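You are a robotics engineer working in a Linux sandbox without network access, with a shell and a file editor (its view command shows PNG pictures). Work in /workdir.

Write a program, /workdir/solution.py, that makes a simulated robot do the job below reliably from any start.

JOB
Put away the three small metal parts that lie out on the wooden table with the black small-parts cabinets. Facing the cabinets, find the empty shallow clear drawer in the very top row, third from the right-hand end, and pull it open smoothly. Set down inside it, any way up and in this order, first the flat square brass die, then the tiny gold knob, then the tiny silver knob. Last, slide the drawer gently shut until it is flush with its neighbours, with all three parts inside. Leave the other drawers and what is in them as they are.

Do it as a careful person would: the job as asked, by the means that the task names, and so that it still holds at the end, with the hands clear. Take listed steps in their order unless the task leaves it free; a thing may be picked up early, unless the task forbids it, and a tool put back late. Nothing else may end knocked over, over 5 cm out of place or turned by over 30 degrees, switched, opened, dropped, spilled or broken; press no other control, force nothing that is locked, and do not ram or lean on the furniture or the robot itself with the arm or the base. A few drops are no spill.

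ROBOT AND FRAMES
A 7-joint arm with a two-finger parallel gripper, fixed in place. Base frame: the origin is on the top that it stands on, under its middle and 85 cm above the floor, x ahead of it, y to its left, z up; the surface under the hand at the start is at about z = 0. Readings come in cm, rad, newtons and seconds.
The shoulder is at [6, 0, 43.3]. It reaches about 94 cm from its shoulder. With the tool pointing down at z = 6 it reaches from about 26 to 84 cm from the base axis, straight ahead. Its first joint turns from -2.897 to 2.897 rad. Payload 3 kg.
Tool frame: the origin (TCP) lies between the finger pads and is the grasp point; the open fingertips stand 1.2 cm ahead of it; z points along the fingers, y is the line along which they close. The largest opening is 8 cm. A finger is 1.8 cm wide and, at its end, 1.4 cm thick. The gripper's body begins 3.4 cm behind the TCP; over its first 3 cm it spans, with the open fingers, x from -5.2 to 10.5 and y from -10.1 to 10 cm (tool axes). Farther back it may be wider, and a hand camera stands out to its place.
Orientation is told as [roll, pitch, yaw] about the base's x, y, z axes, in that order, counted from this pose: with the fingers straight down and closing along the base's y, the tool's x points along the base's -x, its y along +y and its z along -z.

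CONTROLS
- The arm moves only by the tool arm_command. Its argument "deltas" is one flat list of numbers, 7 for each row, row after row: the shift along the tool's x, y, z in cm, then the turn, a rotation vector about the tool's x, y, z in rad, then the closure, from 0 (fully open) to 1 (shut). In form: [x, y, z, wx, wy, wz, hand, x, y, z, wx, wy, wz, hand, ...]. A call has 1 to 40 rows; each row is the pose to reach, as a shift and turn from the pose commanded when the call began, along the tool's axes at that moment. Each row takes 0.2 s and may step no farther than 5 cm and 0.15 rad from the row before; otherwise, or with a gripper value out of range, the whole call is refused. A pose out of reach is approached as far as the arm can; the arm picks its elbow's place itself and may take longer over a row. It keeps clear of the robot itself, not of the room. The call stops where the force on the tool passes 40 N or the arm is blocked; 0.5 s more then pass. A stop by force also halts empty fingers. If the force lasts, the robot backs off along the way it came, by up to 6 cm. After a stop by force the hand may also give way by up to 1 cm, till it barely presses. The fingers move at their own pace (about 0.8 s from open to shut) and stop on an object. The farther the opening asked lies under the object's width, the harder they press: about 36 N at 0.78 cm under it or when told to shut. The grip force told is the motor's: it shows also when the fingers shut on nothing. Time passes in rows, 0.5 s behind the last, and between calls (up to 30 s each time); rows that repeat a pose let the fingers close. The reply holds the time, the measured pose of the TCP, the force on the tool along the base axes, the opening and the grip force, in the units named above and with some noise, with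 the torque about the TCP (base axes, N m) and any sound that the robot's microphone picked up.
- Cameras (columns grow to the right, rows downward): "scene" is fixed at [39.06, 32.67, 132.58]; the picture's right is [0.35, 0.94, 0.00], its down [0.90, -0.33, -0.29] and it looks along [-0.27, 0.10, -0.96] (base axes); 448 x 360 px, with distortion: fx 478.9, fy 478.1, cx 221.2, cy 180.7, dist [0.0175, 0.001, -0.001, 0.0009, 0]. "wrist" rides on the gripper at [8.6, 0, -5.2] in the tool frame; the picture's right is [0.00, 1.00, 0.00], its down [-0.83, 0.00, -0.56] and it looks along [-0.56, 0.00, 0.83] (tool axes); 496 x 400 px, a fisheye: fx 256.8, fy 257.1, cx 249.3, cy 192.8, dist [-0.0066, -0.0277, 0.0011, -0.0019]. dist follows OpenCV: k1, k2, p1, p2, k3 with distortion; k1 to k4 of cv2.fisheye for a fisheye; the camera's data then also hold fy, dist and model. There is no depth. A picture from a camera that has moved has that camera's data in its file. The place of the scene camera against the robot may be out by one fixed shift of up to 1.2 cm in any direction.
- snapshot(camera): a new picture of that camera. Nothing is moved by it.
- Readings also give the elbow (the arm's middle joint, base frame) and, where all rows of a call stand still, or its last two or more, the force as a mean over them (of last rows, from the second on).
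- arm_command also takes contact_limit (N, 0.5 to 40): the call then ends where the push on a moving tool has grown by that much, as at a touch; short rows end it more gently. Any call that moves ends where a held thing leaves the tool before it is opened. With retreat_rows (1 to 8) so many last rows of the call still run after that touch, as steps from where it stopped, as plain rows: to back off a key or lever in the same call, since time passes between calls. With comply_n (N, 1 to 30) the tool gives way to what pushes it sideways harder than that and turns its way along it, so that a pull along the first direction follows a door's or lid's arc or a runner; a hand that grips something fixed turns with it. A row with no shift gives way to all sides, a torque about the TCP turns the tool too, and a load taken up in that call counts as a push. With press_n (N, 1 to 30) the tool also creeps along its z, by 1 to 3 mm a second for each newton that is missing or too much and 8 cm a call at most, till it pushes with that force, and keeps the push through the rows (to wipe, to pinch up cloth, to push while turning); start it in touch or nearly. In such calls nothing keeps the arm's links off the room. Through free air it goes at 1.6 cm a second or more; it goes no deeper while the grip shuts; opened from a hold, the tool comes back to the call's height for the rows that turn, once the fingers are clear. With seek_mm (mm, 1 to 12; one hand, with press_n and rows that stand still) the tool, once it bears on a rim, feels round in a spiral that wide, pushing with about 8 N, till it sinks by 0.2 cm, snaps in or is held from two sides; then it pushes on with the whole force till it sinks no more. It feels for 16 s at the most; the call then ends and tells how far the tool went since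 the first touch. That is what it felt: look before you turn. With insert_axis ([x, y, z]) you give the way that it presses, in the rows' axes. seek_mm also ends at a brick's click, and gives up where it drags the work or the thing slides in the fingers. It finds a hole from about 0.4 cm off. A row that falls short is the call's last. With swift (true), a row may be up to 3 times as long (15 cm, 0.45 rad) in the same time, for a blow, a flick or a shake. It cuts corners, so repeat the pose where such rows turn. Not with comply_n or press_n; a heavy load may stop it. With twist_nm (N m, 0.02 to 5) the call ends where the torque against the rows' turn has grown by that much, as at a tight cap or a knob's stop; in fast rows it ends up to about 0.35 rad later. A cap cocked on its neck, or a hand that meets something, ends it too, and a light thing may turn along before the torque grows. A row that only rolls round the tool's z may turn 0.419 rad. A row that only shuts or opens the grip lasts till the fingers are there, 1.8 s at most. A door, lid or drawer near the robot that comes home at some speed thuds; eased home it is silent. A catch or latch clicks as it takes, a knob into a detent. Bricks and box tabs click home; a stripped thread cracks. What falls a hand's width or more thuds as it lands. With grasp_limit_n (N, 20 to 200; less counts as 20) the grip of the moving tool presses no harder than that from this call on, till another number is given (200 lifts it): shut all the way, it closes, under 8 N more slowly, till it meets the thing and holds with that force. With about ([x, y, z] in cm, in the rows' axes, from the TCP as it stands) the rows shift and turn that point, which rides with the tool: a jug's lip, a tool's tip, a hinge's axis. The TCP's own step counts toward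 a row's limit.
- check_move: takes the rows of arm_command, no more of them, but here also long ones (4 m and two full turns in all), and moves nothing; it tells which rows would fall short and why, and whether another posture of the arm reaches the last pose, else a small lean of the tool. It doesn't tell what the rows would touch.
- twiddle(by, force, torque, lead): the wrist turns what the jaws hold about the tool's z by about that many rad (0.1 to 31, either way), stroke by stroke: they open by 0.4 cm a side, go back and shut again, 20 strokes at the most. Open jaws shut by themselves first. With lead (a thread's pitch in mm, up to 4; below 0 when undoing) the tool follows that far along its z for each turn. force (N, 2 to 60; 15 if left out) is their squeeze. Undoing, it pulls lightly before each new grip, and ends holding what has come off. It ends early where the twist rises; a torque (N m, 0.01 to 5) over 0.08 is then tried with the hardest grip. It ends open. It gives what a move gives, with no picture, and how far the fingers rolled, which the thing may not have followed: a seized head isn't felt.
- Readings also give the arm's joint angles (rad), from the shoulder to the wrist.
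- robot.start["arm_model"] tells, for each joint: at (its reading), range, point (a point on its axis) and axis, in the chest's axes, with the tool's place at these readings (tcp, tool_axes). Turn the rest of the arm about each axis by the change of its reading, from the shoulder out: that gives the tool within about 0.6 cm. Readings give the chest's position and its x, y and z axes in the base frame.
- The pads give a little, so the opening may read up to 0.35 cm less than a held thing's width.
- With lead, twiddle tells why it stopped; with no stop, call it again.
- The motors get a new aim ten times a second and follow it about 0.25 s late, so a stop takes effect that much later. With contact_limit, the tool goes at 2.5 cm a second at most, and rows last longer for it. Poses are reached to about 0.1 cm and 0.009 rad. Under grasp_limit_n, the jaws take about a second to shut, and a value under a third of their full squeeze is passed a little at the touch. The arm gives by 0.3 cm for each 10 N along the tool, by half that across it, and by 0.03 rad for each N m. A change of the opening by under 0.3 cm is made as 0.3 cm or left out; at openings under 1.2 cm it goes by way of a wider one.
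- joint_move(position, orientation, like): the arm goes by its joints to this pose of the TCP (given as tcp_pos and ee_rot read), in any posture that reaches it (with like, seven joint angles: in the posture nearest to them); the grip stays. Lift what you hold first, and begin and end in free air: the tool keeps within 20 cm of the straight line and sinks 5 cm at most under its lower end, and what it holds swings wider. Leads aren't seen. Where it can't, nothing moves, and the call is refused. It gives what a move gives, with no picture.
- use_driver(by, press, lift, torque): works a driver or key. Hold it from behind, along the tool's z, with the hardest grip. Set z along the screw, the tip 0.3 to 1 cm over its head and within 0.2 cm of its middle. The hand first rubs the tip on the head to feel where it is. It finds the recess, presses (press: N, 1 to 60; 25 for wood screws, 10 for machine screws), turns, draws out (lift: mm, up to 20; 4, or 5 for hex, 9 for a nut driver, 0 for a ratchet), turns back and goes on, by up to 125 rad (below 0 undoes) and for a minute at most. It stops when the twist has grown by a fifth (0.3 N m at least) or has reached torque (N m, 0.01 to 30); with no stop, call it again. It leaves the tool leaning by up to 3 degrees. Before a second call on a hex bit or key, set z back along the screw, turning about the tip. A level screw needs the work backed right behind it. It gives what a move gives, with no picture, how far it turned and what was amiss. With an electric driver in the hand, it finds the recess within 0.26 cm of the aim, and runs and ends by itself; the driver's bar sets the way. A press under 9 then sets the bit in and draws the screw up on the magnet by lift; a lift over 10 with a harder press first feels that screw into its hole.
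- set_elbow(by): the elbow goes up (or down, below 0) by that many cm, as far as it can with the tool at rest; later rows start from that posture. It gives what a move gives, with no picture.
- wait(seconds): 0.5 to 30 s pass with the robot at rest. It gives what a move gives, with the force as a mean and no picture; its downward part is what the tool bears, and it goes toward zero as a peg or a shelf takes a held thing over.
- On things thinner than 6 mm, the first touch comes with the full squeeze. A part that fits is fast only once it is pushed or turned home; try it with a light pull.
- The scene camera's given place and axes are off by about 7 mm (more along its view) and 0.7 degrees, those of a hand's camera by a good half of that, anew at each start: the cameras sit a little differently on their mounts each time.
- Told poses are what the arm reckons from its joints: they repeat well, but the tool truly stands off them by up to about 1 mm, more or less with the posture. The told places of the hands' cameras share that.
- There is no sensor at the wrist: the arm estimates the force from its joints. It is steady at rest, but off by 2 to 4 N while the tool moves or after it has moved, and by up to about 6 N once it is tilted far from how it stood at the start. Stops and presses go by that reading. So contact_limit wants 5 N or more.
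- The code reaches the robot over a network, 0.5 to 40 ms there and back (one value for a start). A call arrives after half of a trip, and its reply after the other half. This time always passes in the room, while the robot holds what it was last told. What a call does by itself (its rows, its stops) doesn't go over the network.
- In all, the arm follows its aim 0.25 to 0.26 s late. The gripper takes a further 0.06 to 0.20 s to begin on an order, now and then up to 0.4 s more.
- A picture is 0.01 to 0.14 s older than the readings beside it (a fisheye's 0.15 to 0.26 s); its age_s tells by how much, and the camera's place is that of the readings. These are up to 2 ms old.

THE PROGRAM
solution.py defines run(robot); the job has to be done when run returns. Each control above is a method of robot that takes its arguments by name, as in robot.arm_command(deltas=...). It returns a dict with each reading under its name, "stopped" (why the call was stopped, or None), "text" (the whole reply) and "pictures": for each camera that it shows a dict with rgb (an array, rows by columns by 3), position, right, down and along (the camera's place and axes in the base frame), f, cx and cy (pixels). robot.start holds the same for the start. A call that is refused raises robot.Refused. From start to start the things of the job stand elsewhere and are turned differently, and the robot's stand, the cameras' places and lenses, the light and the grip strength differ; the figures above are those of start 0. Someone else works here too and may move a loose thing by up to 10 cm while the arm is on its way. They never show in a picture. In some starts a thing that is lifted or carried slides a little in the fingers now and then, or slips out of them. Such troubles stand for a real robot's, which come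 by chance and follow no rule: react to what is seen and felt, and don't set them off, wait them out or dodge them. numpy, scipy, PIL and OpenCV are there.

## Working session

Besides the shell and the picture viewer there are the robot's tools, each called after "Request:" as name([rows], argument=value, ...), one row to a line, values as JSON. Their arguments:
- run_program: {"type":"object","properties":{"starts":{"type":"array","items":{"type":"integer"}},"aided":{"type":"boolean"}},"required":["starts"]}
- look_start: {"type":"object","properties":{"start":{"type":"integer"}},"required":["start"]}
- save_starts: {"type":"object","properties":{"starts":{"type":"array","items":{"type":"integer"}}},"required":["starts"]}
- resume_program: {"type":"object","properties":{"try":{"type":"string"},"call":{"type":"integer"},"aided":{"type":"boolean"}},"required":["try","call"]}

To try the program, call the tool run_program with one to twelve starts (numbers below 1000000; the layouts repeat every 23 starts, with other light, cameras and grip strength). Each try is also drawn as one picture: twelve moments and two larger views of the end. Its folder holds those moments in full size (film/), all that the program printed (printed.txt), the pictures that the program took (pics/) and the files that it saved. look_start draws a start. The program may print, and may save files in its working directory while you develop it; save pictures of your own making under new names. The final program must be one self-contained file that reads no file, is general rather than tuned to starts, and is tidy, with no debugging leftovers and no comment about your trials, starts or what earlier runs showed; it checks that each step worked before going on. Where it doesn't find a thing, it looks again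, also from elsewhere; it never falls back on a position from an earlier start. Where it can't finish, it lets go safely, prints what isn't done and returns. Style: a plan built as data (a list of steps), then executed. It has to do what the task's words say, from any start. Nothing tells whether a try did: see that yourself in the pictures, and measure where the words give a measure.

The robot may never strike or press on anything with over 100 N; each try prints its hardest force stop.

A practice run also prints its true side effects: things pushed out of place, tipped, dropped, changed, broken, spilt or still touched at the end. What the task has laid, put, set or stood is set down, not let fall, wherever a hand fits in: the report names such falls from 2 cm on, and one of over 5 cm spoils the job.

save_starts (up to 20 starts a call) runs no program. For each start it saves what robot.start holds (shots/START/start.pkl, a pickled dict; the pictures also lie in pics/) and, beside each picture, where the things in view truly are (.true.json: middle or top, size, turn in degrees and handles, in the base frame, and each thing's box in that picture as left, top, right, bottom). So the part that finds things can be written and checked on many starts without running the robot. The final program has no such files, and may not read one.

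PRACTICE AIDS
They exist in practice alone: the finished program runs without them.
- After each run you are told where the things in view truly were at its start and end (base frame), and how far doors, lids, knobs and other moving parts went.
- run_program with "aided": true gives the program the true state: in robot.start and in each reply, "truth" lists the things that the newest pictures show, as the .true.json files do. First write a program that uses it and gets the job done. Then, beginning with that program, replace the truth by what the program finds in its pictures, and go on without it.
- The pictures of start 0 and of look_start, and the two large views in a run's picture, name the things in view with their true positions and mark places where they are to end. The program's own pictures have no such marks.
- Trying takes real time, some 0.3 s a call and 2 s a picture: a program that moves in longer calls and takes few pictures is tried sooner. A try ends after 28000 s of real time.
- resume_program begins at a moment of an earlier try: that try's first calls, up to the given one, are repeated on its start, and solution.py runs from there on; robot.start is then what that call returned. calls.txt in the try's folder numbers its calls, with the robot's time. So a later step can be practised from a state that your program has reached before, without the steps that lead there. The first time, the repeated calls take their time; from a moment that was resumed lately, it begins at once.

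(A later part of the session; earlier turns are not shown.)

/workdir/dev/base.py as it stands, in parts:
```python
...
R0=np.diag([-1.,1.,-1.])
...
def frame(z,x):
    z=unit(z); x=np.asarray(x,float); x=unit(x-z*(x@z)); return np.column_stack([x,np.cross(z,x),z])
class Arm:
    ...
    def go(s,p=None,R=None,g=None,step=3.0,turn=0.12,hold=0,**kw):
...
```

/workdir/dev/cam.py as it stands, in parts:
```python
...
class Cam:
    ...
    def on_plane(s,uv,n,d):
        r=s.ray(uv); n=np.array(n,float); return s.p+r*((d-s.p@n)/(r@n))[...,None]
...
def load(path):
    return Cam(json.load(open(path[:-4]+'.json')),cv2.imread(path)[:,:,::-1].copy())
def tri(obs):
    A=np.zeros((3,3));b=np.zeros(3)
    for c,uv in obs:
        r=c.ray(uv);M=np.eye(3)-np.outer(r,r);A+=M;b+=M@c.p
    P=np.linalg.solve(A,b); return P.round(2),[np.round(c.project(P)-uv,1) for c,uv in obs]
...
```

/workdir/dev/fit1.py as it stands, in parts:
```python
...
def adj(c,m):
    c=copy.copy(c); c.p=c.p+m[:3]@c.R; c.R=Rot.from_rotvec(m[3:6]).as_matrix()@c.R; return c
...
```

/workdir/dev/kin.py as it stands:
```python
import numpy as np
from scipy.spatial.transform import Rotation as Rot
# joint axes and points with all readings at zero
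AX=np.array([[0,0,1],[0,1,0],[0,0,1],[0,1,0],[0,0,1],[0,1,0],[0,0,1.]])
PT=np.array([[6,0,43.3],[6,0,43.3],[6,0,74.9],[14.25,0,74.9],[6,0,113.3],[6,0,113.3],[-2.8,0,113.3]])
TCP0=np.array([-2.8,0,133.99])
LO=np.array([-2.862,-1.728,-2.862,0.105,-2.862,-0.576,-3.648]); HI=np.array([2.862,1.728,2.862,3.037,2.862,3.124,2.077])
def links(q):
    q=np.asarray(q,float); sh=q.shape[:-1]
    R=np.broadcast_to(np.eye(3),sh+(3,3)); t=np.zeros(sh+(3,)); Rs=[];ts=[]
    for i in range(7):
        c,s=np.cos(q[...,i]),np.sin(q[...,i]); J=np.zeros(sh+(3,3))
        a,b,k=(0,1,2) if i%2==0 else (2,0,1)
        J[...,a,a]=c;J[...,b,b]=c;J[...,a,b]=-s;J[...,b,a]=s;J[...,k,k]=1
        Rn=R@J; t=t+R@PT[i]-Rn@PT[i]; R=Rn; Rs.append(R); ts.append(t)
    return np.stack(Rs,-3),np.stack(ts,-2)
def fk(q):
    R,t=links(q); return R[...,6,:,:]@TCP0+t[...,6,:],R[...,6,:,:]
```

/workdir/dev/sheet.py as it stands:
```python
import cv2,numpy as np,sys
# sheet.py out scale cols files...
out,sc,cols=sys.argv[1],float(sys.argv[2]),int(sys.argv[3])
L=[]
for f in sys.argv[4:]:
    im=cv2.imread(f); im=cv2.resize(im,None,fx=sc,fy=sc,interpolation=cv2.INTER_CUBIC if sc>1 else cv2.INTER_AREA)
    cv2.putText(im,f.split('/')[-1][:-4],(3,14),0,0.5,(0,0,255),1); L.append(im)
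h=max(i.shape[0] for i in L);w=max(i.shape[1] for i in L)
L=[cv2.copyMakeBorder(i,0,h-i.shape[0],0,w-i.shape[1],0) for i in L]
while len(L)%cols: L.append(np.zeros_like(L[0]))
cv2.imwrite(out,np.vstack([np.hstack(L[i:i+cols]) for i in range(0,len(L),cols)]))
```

```bash
cd /workdir; cat >> dev/kin.py <<'E'
def rotvec(M):
    return Rot.from_matrix(M.reshape(-1,3,3)).as_rotvec().reshape(M.shape[:-1])
def ik(p,R,q,iters=40,margin=0.06):
    q=np.array(q,float).reshape(-1,7)
    for it in range(iters+1):
        Rs,ts=links(q); tcp=Rs[:,6]@TCP0+ts[:,6]
        e=np.concatenate([(p-tcp)/25,rotvec(R@Rs[:,6].transpose(0,2,1))],1)
        err=np.linalg.norm(e,axis=1)
        if it==iters or err.max()<1e-4: break
        ax=np.einsum('njab,jb->nja',Rs,AX); pt=np.einsum('njab,jb->nja',Rs,PT)+ts
        J=np.concatenate([np.cross(ax,tcp[:,None]-pt)/25,ax],2).transpose(0,2,1)
        free=np.ones_like(q)
        for _ in range(2):
            Jf=J*free[:,None]
            dq=(Jf.transpose(0,2,1)@np.linalg.solve(Jf@Jf.transpose(0,2,1)+2e-3*np.eye(6),e[...,None]))[...,0]
            free=free*~(((q<=LO+margin)&(dq<0))|((q>=HI-margin)&(dq>0)))
        dq*=np.minimum(1,0.5/(abs(dq).max(1,keepdims=True)+1e-9))
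        q=np.clip(q+dq,LO+margin,HI-margin)
    return q,err<2e-3
E
cat > dev/e6.py <<'E'
def run(robot):
    a=Arm(robot)
    up=np.array([0,0,1.])
    def pose(az,t,flip=-1):
        az,t=np.radians([az,t]); o=np.array([np.cos(az),np.sin(az),0])
        return frame(-o*np.sin(t)-up*np.cos(t),flip*(o*np.cos(t)-up*np.sin(t)))
    def snap(c='wrist'):
        robot.wait(seconds=0.5); r=robot.snapshot(camera=c)
    def jm(p,R,seed=None):
        q,ok=ik(np.array(p,float),R,a.r['joint angles'] if seed is None else seed); print('want',q[0].round(3),ok); a.jm(p,R,q[0])
    def check(p,R=None):
        d=a.R.T@(np.array(p)-a.p); n=int(np.linalg.norm(d)/0.5)+1
        print('CHECK',p,robot.check_move(deltas=[float(x) for i in range(1,n+1) for x in list(d*i/n)+[0,0,0,a.g]])['text'])
    jm([42,0,70],R0,[0,-.3,0,1.8,0,1.6,0])
    jm([42,0,40],R0)
    jm([30,0,10],pose(0,54))
    a.go(g=0.6)
    jm([22,10.7,2.3],pose(0,54)); snap()
    check([10.5,10.7,2.0])
    a.go([15,10.7,2.1],step=1,contact_limit=5); snap()
    a.go([12.5,10.7,2.1],step=0.5,contact_limit=5); snap(); snap('scene')
    a.go([11.5,10.7,2.1],step=0.3,contact_limit=5); snap()
    a.go([22,10.7,2.3]); a.go([24,10,8]); jm([24,4.2,2.3],pose(0,54))
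    check([12,4.2,2.0])
    a.go([24,4.2,8]); jm([24,-9,8],pose(0,54)); a.go([17,-9,2.3])
    check([10.5,-8.1,2.0])
E
cat dev/base.py dev/kin.py dev/e6.py > solution.py
```

```text
(no output)
```

Request:
run_program(starts=[6], aided=true)

```text
start 6: the program ran to its end; ended at 27 s after 27 calls; force stops 0; side effects: none; picture: runs/010_start6/film.png
truly, at the start (base frame, cm): third top second small parts cabinet drawer middle [30.2, 39.5, 54.9], slid to 0.0 (shut 0.0, open 12.5); brass die middle [20.9, -5.5, 0.6], turned 18.0 degrees; lid knob middle [39.7, 11.7, 1.1], turned -146.0 degrees; lid knob middle [11.1, 10.7, 1.1], turned 69.0 degrees; third top third small parts cabinet drawer middle [39.9, 39.5, 54.9], slid to 0.0 (shut 0.0, open 12.5); third top right small parts cabinet drawer middle [49.6, 39.5, 54.9], slid to 0.0 (shut 0.0, open 12.5); third second third small parts cabinet drawer middle [39.9, 39.5, 47.6], slid to 0.0 (shut 0.0, open 12.5); third second second small parts cabinet drawer middle [30.2, 39.5, 47.6], slid to 0.0 (shut 0.0, open 12.5); third top left small parts cabinet drawer middle [20.5, 39.5, 54.9], slid to 0.0 (shut 0.0, open 12.5); third second right small parts cabinet drawer middle [49.6, 39.5, 47.6], slid to 0.0 (shut 0.0, open 12.5); third second left small parts cabinet drawer middle [20.5, 39.5, 47.6], slid to 0.0 (shut 0.0, open 12.5); third third third small parts cabinet drawer middle [39.9, 39.5, 40.3], slid to 0.0 (shut 0.0, open 12.5); third third second small parts cabinet drawer middle [30.2, 39.5, 40.3], slid to 0.0 (shut 0.0, open 12.5); third third right small parts cabinet drawer middle [49.6, 39.5, 40.3], slid to 0.0 (shut 0.0, open 12.5); third third left small parts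 cabinet drawer middle [20.5, 39.5, 40.3], slid to 0.0 (shut 0.0, open 12.5); third bottom third small parts cabinet drawer middle [39.9, 39.5, 33.0], slid to 0.0 (shut 0.0, open 12.5)
truly, at the end (base frame, cm): third top second small parts cabinet drawer middle [30.2, 39.5, 54.9], slid to 0.0 (shut 0.0, open 12.5); brass die middle [20.9, -5.5, 0.6], turned 18.0 degrees; lid knob middle [39.7, 11.7, 1.1], turned -146.0 degrees; store table spares drawer middle [12.0, 3.8, -12.7], slid to 0.0 (shut 0.0, open 32.0); satin lining middle [51.7, 0.6, 0.1], its own corners [[59.1, 7.5, 0.1], [45.3, 7.8, 0.1], [44.5, -5.9, 0.1], [58.3, -6.2, 0.2]], 100% lying open
truly, parts that move: third top second small parts cabinet drawer slides from 0 (shut) to 125 (open) mm: 0 at the start, 0 to 0 on the way, 0 at the end; third top third small parts cabinet drawer slides from 0 (shut) to 125 (open) mm: 0 at the start, 0 to 0 on the way, 0 at the end; third top right small parts cabinet drawer slides from 0 (shut) to 125 (open) mm: 0 at the start, 0 to 0 on the way, 0 at the end; third second third small parts cabinet drawer slides from 0 (shut) to 125 (open) mm: 0 at the start, 0 to 0 on the way, 0 at the end; third second second small parts cabinet drawer slides from 0 (shut) to 125 (open) mm: 0 at the start, 0 to 0 on the way, 0 at the end; third top left small parts cabinet drawer slides from 0 (shut) to 125 (open) mm: 0 at the start, 0 to 0 on the way, 0 at the end; third second right small parts cabinet drawer slides from 0 (shut) to 125 (open) mm: 0 at the start, 0 to 0 on the way, 0 at the end; third second left small parts cabinet drawer slides from 0 (shut) to 125 (open) mm: 0 at the start, 0 to 0 on the way, 0 at the end
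] None [30.0, 0.01, 9.93] [0.002, 0.944, 0.002] [0.0, 0.529, 0.0, 2.499, 0.0, 1.058, 0.0] 6.3
go [3.00e+01 1.00e-02 9.93e+00] [29.97, 0.02, 10.01] [0.002, 0.942, 0.002] F [0.7, 0.8, -2.0] w 3.2 0.1 [0.0, 0.525, 0.0, 2.501, 0.0, 1.058, 0.0] 7.6 []
want [0.108 0.766 0.184 2.56  0.174 0.744 0.118] [ True]
jm [22.  10.7  2.3] None [21.95, 10.7, 2.3] [-0.005, 0.942, -0.003] [0.11, 0.766, 0.183, 2.56, 0.171, 0.744, 0.122] 8.8
CHECK [10.5, 10.7, 2.0] would fall short: row 22, 23 (row 22: the arm would meet the robot's body; short by 0.6 cm and 0.0 rad; no clear posture reaches the last pose from here; it does with the tool turned by [-0.105, 0.192, 0.157] rad about the base axes)
go [15.  10.7  2.1] [15.04, 10.74, 2.12] [-0.002, 0.941, -0.002] F [1.4, 0.2, -1.6] w 3.2 0.0 [0.106, 0.796, 0.239, 2.716, 0.223, 0.555, 0.113] 13.1 []
go [12.5 10.7  2.1] [12.54, 10.71, 2.09] [-0.002, 0.941, -0.002] F [0.1, 0.2, -2.7] w 3.2 0.2 [0.103, 0.82, 0.264, 2.765, 0.243, 0.482, 0.11] 15.6 []
go [11.5 10.7  2.1] [11.81, 10.71, 2.08] [-0.002, 0.941, -0.002] F [1.2, 0.3, -1.9] w 3.2 0.1 [0.103, 0.829, 0.271, 2.777, 0.248, 0.459, 0.11] 19.0 []
go [22.  10.7  2.3] [22.29, 10.73, 2.33] [-0.002, 0.941, -0.002] F [0.2, 0.3, -3.0] w 3.2 0.0 [0.108, 0.764, 0.183, 2.553, 0.171, 0.75, 0.12] 21.3 []
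go [24. 10.  8.] [24.26, 9.97, 8.01] [-0.002, 0.939, -0.002] F [-0.3, -1.0, -2.9] w 3.2 0.1 [0.079, 0.564, 0.188, 2.608, 0.169, 0.897, 0.12] 22.4 []
want [0.043 0.752 0.069 2.546 0.067 0.784 0.045] [ True]
jm [24.   4.2  2.3] None [24.06, 4.21, 2.32] [0.0, 0.943, -0.002] [0.045, 0.752, 0.068, 2.545, 0.072, 0.785, 0.044] 23.4
CHECK [12, 4.2, 2.0] would fall short: row 16, 17, 18, 19, 20, 21, 22, 23, 24, 25 (row 16: the arm would meet the robot's body; short by 0.4 cm and 0.0 rad; no clear posture reaches the last pose from here)
go [24.   4.2  8. ] [23.9, 4.19, 8.03] [-0.004, 0.937, -0.002] F [0.3, 0.6, -3.1] w 3.2 0.1 [0.038, 0.545, 0.079, 2.651, 0.079, 0.883, 0.047] 24.4 []
want [-0.072  0.561 -0.173  2.62  -0.155  0.893 -0.106] [ True]
jm [24 -9  8] None [23.97, -9.03, 7.98] [0.002, 0.942, -0.001] [-0.075, 0.56, -0.173, 2.62, -0.154, 0.894, -0.106] 25.5
go [17.  -9.   2.3] [17.03, -9.01, 2.35] [-0.003, 0.941, -0.002] F [-1.2, -0.8, -3.3] w 3.2 0.1 [-0.094, 0.77, -0.188, 2.691, -0.188, 0.611, -0.087] 26.8 []
CHECK [10.5, -8.1, 2.0] would fall short: row 10, 11, 12, 13, 14 (row 10: the arm would meet the robot's body; short by 0.4 cm and 0.0 rad; no clear posture reaches the last pose from here)
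```

```bash
cd /workdir; head -6 runs/010_start6/printed.txt | cut -c1-200; python3 dev/sheet.py /tmp/a.png 1.5 2 $(ls runs/010_start6/pics/*wrist.png | tail -4 | sed -n '1p;2p;4p') $(ls runs/010_start6/pics/*scene.png | tail -1)
```

```text
want [ 0.    -0.525  0.     1.891  0.     1.776  0.   ] [ True]
jm [42  0 70] None [41.98, -0.05, 70.02] [0.0, -0.002, 0.0] [-0.002, -0.525, 0.0, 1.89, 0.0, 1.777, -0.002] 1.8
want [-1.000e-03 -5.520e-01  1.000e-03  2.695e+00  1.000e-03  9.990e-01
 -1.000e-03] [ True]
jm [42  0 40] None [42.04, -0.03, 40.03] [0.0, -0.002, 0.0] [-0.002, -0.552, 0.0, 2.695, 0.0, 0.998, -0.002] 3.8
want [-2.000e-03  5.260e-01  2.000e-03  2.502e+00 -1.000e-03  1.057e+00
```

View /tmp/a.png

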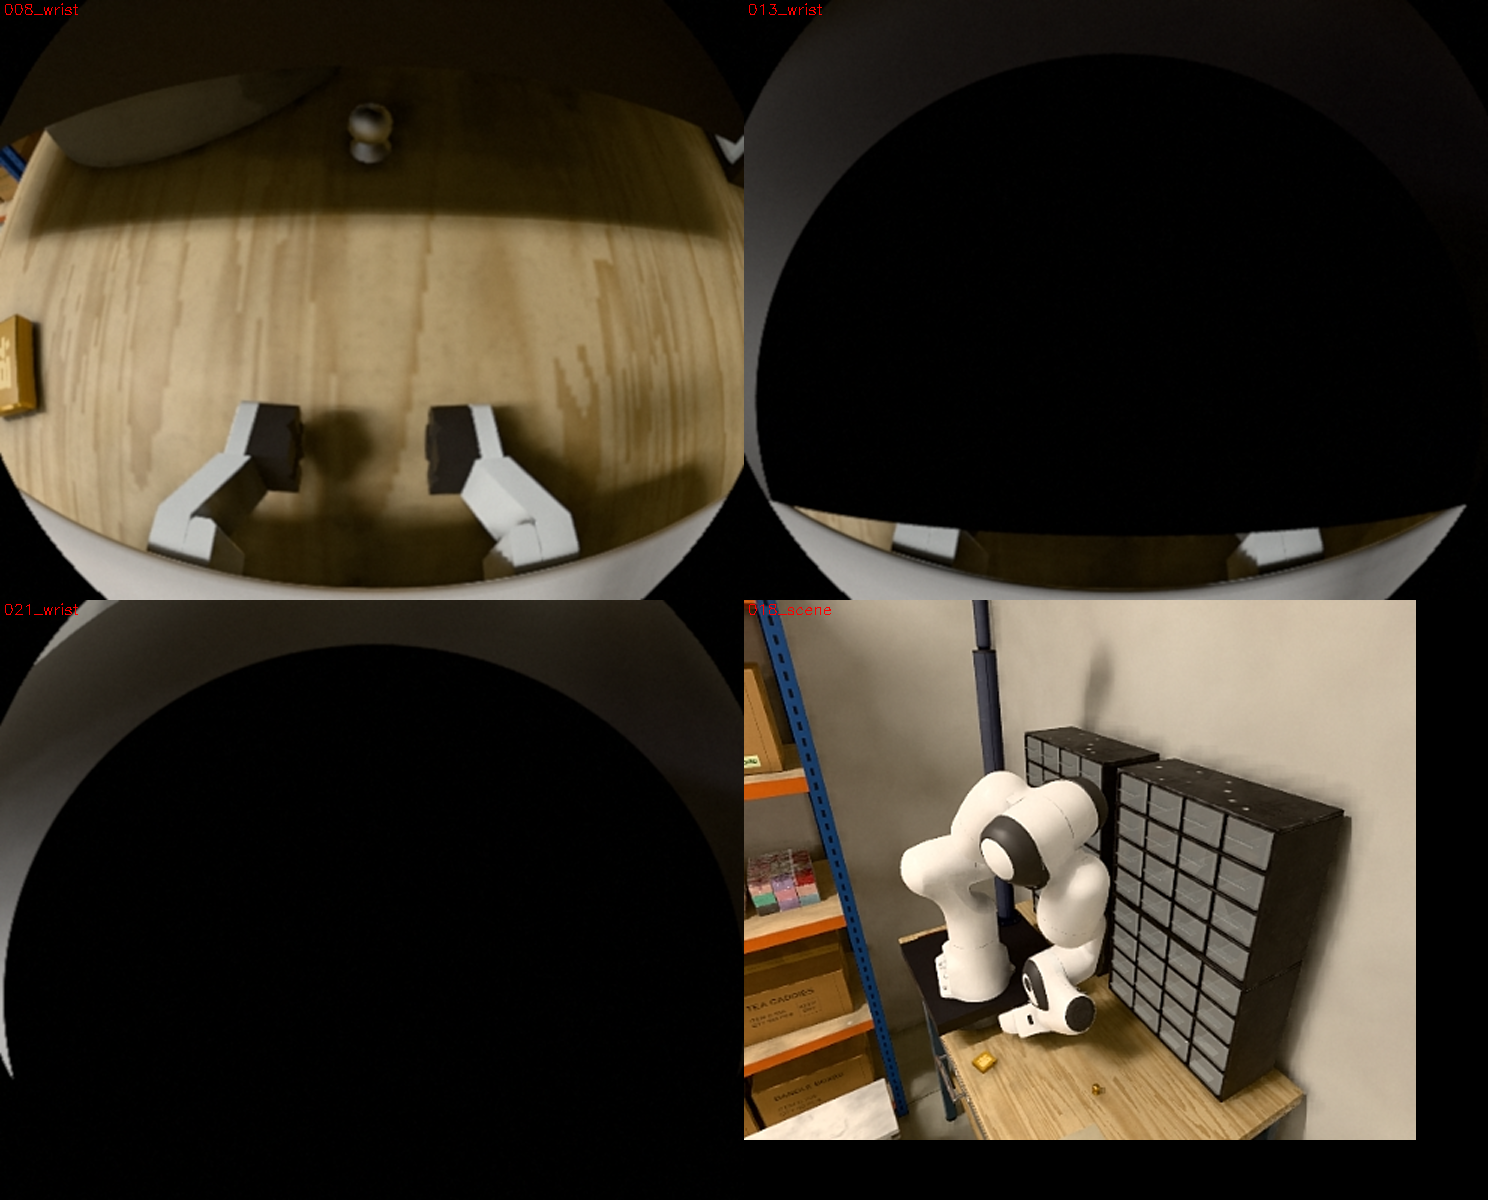

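```bash
cd /workdir
cat > /tmp/m.py <<'E'
import sys,glob; sys.path.insert(0,'dev')
from fit1 import *
m=np.load('/tmp/mount3.npy')
c=[adj(load(f'runs/005_start3/pics/{i:03d}_wrist.png'),m) for i in (47,51,55,58)]
o=[(0,0),(893,0),(0,720),(893,720)]
def T(name,*pts):
    print(name,*tri([(c[i],(np.array(p)-o[i]+0.5)/1.8-0.5) for i,p in enumerate(pts) if p]))
def Z(name,i,p,z): print(name,c[i].on_plane((np.array(p)-o[i]+0.5)/1.8-0.5,[0,0,1],z).round(1)-[40.2,32.15,0])
T('rim FL',(271,305),(1226,390),(405,788))
T('rim FR',(612,306),(1447,388),(412,952))
T('top left',(149,136),(1051,155))
T('top right',(848,175),(1729,178))
Z('back left',0,(253,56),60);Z('back right',0,(737,80),60);Z('left cab back right',0,(193,71),60);Z('left cab front right',0,(80,158),60)
Z('table right front',2,(266,1229),0);Z('table right',2,(510,1222),0);Z('table front',2,(262,920),0);Z('table left',1,(1008,360),0);Z('table left',3,(1370,1070),0)
Z('rack foot',3,(1025,1225),-85);Z('rack foot',2,(135,915),-85)
T('machine corner',(830,449),(1678,297))
E
python3 /tmp/m.py
cat > dev/e7.py <<'E'
def run(robot):
    a=Arm(robot)
    H=np.array([40.2,31.2,56.5]); n=np.array([0,-1.,0]); up=np.array([0,0,1.]); rt=np.array([1.,0,0]); O=np.array([40.2,32.15,0])
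    def tilt(d): d=np.radians(d); return frame(-n*np.cos(d)-up*np.sin(d),up*np.cos(d)-n*np.sin(d))
    def jm(p,R,seed=None):
        q,ok=ik(np.array(p,float),R,a.r['joint angles'] if seed is None else seed); a.jm(p,R,q[0])
    def probe(name,p,v,g=None,L=3):
        a.go(p,g=g,hold=3); r=a.go(a.p+np.array(v)*L,step=L/39,contact_limit=5); print('PROBE',name,np.round(r['tcp_pos']-O,2),r['ft_force'],r['ft_torque'],bool(r['stopped']),[t['now'] for t in robot.snapshot(camera='wrist')['truth'] if t['name']=='third top second small parts cabinet drawer'] if 0 else ''); a.go(p)
    a.go(H+n*14,tilt(30)); a.go(H+n*5,tilt(15))
    probe('front',O+n*3.2+up*54.6,-n,g=1)
    probe('tab',O+n*4.2+up*56.7,-n,g=1)
    a.go(g=0,hold=4)
    a.go(H+n*0.7,step=1); a.go(g=1,hold=5,grasp_limit_n=40)
    a.go(a.p+n*11.5,step=0.6); r=a.go(a.p+n*2,step=0.06,contact_limit=5); print('PROBE end',r['tcp_pos']-H-n*0.7,r['ft_force'])
    a.go(g=0,hold=4); a.go(a.p+n*3); a.go(a.p+up*10)
    a.go(O+n*7+up*66,frame(-up,-rt),g=1)
    probe('top',O-n*3+up*63,-up,g=1); a.go(O+n*7+up*66)
    probe('along w4',O+n*6.5+up*58,-up,g=0.5)
    probe('along w4 side',O+n*6.5+up*57.5,rt,g=0.5,L=4)
    a.go(O+n*7+up*66); a.go(R=frame(-up,n))
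    probe('across w1.6',O+n*8+up*58,-up,g=0.8,L=3.9)
    probe('across w1.6 side',O+n*8+up*56.3,rt,g=0.8,L=2)
    probe('across w1.6 side',O+n*8+up*56.3,-rt,g=0.8,L=2)
    a.go(O+n*8+up*62)
    probe('across w4',O+n*8+up*60,-up,g=0.5,L=3.9)
    a.go(O+n*7+up*66)
E
cat dev/base.py dev/kin.py dev/e7.py > solution.py
```

```text
rim FL [35.89 19.97 59.2 ] [array([0.6, 2.1]), array([1.8, 1.2]), array([ 1.5, -2.1])]
rim FR [44.37 20.03 59.2 ] [array([2.2, 0.3]), array([-1.1,  0.5]), array([ 0.9, -0.3])]
top left [25.38 31.76 60.12] [array([ 0.1, -0.1]), array([-0.1,  0.1])]
top right [65.31 32.42 59.66] [array([-0.5, -0.1]), array([0.5, 0.3])]
back left [-14.5   14.65  60.  ]
back right [24.7  15.45 60.  ]
left cab back right [-19.7   14.15  60.  ]
left cab front right [-20.6   -0.15  60.  ]
table right front [ 32.   -44.25   0.  ]
table right [31.7  -1.05  0.  ]
table front [-24.5  -43.45   0.  ]
table left [-68.5   -1.85   0.  ]
table left [-67.5   -4.25   0.  ]
rack foot [ -76.9  -147.65  -85.  ]
rack foot [ -77.3  -147.45  -85.  ]
machine corner [98.7  35.17 17.6 ] [array([-4.7, -6.1]), array([3.5, 7.1])]
```

Request:
run_program(starts=[3], aided=true)

```text
start 3: the program ran to its end; ended at 106 s after 43 calls; force stops 0; side effects: none; picture: runs/011_start3/film.png
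truly, at the start (base frame, cm): third top second small parts cabinet drawer middle [40.2, 39.5, 54.9], slid to 0.0 (shut 0.0, open 12.5); brass die middle [38.2, -3.5, 0.6], turned 38.0 degrees; third top second small parts cabinet drawer inside top [40.2, 39.7, 53.2], turned 0.0 degrees; lid knob middle [29.4, -6.2, 1.1], turned 80.0 degrees; lid knob middle [25.9, 8.9, 1.1], turned -74.0 degrees; third top third small parts cabinet drawer middle [49.9, 39.5, 54.9], slid to 0.0 (shut 0.0, open 12.5); lid knob middle [49.9, 39.6, 54.3], turned 180.0 degrees; third top right small parts cabinet drawer middle [59.6, 39.5, 54.9], slid to 0.0 (shut 0.0, open 12.5)
truly, at the end (base frame, cm): third top second small parts cabinet drawer middle [40.2, 27.1, 54.9], slid to 12.39 (shut 0.0, open 12.5); brass die middle [38.2, -3.5, 0.6], turned 38.0 degrees; third top second small parts cabinet drawer inside top [40.2, 27.3, 53.2], turned 0.0 degrees; lid knob middle [29.4, -6.2, 1.1], turned 80.0 degrees; lid knob middle [25.9, 8.9, 1.1], turned -74.0 degrees; third top third small parts cabinet drawer middle [49.9, 39.5, 54.9], slid to 0.0 (shut 0.0, open 12.5); third top left small parts cabinet drawer middle [30.5, 39.5, 54.9], slid to 0.0 (shut 0.0, open 12.5); third second second small parts cabinet drawer middle [40.2, 39.5, 47.6], slid to 0.0 (shut 0.0, open 12.5); third second third small parts cabinet drawer middle [49.9, 39.5, 47.6], slid to 0.0 (shut 0.0, open 12.5); third second left small parts cabinet drawer middle [30.5, 39.5, 47.6], slid to 0.0 (shut 0.0, open 12.5); third top right small parts cabinet drawer middle [59.6, 39.5, 54.9], slid to 0.0 (shut 0.0, open 12.5); third third second small parts cabinet drawer middle [40.2, 39.5, 40.3], slid to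 0.0 (shut 0.0, open 12.5); third second right small parts cabinet drawer middle [59.6, 39.5, 47.6], slid to 0.0 (shut 0.0, open 12.5); third third third small parts cabinet drawer middle [49.9, 39.5, 40.3], slid to 0.0 (shut 0.0, open 12.5); third third left small parts cabinet drawer middle [30.5, 39.5, 40.3], slid to 0.0 (shut 0.0, open 12.5); fourth top right small parts cabinet drawer middle [14.6, 39.5, 54.9], slid to 0.0 (shut 0.0, open 12.5)
truly, parts that move: third top second small parts cabinet drawer slides from 0 (shut) to 125 (open) mm: 0 at the start, 0 to 124.8 on the way, 123.9 at the end; third top third small parts cabinet drawer slides from 0 (shut) to 125 (open) mm: 0 at the start, 0 to 0 on the way, 0 at the end; third top right small parts cabinet drawer slides from 0 (shut) to 125 (open) mm: 0 at the start, 0 to 0 on the way, 0 at the end; third second second small parts cabinet drawer slides from 0 (shut) to 125 (open) mm: 0 at the start, 0 to 0 on the way, 0 at the end; third top left small parts cabinet drawer slides from 0 (shut) to 125 (open) mm: 0 at the start, 0 to 0 on the way, 0 at the end; third second third small parts cabinet drawer slides from 0 (shut) to 125 (open) mm: 0 at the start, 0 to 0 on the way, 0 at the end; third second left small parts cabinet drawer slides from 0 (shut) to 125 (open) mm: 0 at the start, 0 to 0 on the way, 0 at the end; third third second small parts cabinet drawer slides from 0 (shut) to 125 (open) mm: 0 at the start, 0 to 0 on the way, 0 at the end
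24.15 56.3 ] [40.14, 24.15, 56.34] [0.002, -0.002, 1.571] F [0.0, -0.2, -0.3] w 1.61 0.1 [0.482, -0.45, 0.108, 2.187, 0.051, 1.403, -1.002] 82.9 []
STOP stopped in row 22: the force on the tool changed by as much as was asked; the commanded pose now lies on the row's line, as far along as the tool got 1.1800847427197758
go [42.2  24.15 56.3 ] [41.02, 24.16, 56.29] [0.0, -0.002, 1.571] F [-2.2, -1.2, -0.2] w 1.56 0.0 [0.476, -0.428, 0.105, 2.169, 0.045, 1.398, -1.007] 87.8 []
PROBE across w1.6 side [ 0.82 -7.99 56.29] [-2.2, -1.2, -0.2] [-0.2, -0.04, -0.06] True 
go [40.2  24.15 56.3 ] [40.24, 24.12, 56.25] [0.002, -0.002, 1.571] F [0.3, 1.2, -0.9] w 1.61 0.1 [0.48, -0.449, 0.106, 2.187, 0.049, 1.401, -1.002] 88.5 []
go [40.2  24.15 56.3 ] [40.24, 24.13, 56.26] [0.002, -0.002, 1.571] F [0.4, 1.3, -0.9] w 1.61 0.0 [0.48, -0.447, 0.106, 2.185, 0.049, 1.401, -1.002] 89.8 []
STOP stopped in row 23: the force on the tool changed by as much as was asked; the commanded pose now lies on the row's line, as far along as the tool got 1.0911461863563432
go [38.2  24.15 56.3 ] [39.29, 24.11, 56.27] [0.003, -0.002, 1.571] F [2.7, -0.4, -0.8] w 1.56 0.1 [0.485, -0.471, 0.113, 2.206, 0.054, 1.407, -0.995] 95.0 []
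PROBE across w1.6 side [-0.91 -8.04 56.27] [2.7, -0.4, -0.8] [-0.13, 0.18, 0.01] True 
go [40.2  24.15 56.3 ] [40.13, 24.14, 56.31] [0.002, -0.002, 1.571] F [0.5, -0.2, -0.8] w 1.61 0.0 [0.482, -0.45, 0.108, 2.187, 0.051, 1.403, -1.002] 95.7 []
go [40.2  24.15 62.  ] [40.08, 24.13, 62.05] [0.002, -0.002, 1.571] F [-0.4, 0.0, -1.2] w 1.61 0.1 [0.478, -0.431, 0.105, 2.023, 0.045, 1.546, -0.998] 96.6 []
go [40.2  24.15 60.  ] [40.15, 24.1, 60.03] [0.002, -0.002, 1.571] F [-0.3, 0.4, 0.6] w 4.01 0.0 [0.48, -0.44, 0.105, 2.082, 0.047, 1.496, -1.0] 97.9 []
STOP stopped in row 31: the force on the tool changed by as much as was asked; the commanded pose now lies on the row's line, as far along as the tool got 1.3023440405668516
go [40.2  24.15 56.1 ] [40.14, 24.2, 57.4] [0.002, -0.002, 1.571] F [0.4, 0.6, -0.4] w 3.96 0.0 [0.48, -0.447, 0.108, 2.157, 0.049, 1.429, -0.998] 104.6 []
PROBE across w4 [-0.06 -7.95 57.4 ] [0.4, 0.6, -0.4] [-0.12, 0.12, 0.01] True 
go [40.2  24.15 60.  ] [40.24, 24.08, 59.9] [0.002, -0.002, 1.571] F [-0.9, 2.8, -1.6] w 4.01 0.1 [0.478, -0.438, 0.105, 2.086, 0.047, 1.492, -1.002] 105.3 []
go [40.2  25.15 66.  ] [40.22, 25.15, 65.94] [0.002, -0.002, 1.571] F [-0.4, -0.4, -1.3] w 4.01 0.1 [0.48, -0.382, 0.115, 1.88, 0.045, 1.644, -0.979] 106.4 []
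```

```bash
cd /workdir; grep PROBE $(ls -d runs/*start3 | tail -1)/printed.txt
```

```text
PROBE front [ 4.000e-02 -1.430e+00  5.456e+01] [1.3, -1.8, -0.2] [-0.04, 0.01, -0.08] True 
PROBE tab [-2.000e-02 -2.860e+00  5.676e+01] [1.4, -1.4, 0.9] [-0.24, 0.04, 0.02] True 
PROBE end [ -0.06 -12.42  -0.06] [1.7, -0.6, -0.3]
PROBE top [6.000e-02 2.950e+00 6.135e+01] [-1.3, -1.0, 0.3] [-0.03, -0.11, -0.01] True 
PROBE along w4 [ 5.000e-02 -6.510e+00  5.662e+01] [-1.3, 0.0, 1.5] [-0.08, -0.11, -0.02] True 
PROBE along w4 side [ 3.1  -6.44 57.47] [-1.3, 0.0, -1.2] [-0.22, -0.04, -0.13] True 
PROBE across w1.6 [ 0.06 -8.01 55.59] [-0.3, -0.2, -0.6] [-0.06, -0.01, 0.0] True 
PROBE across w1.6 side [ 0.82 -7.99 56.29] [-2.2, -1.2, -0.2] [-0.2, -0.04, -0.06] True 
PROBE across w1.6 side [-0.91 -8.04 56.27] [2.7, -0.4, -0.8] [-0.13, 0.18, 0.01] True 
PROBE across w4 [-0.06 -7.95 57.4 ] [0.4, 0.6, -0.4] [-0.12, 0.12, 0.01] True 
```

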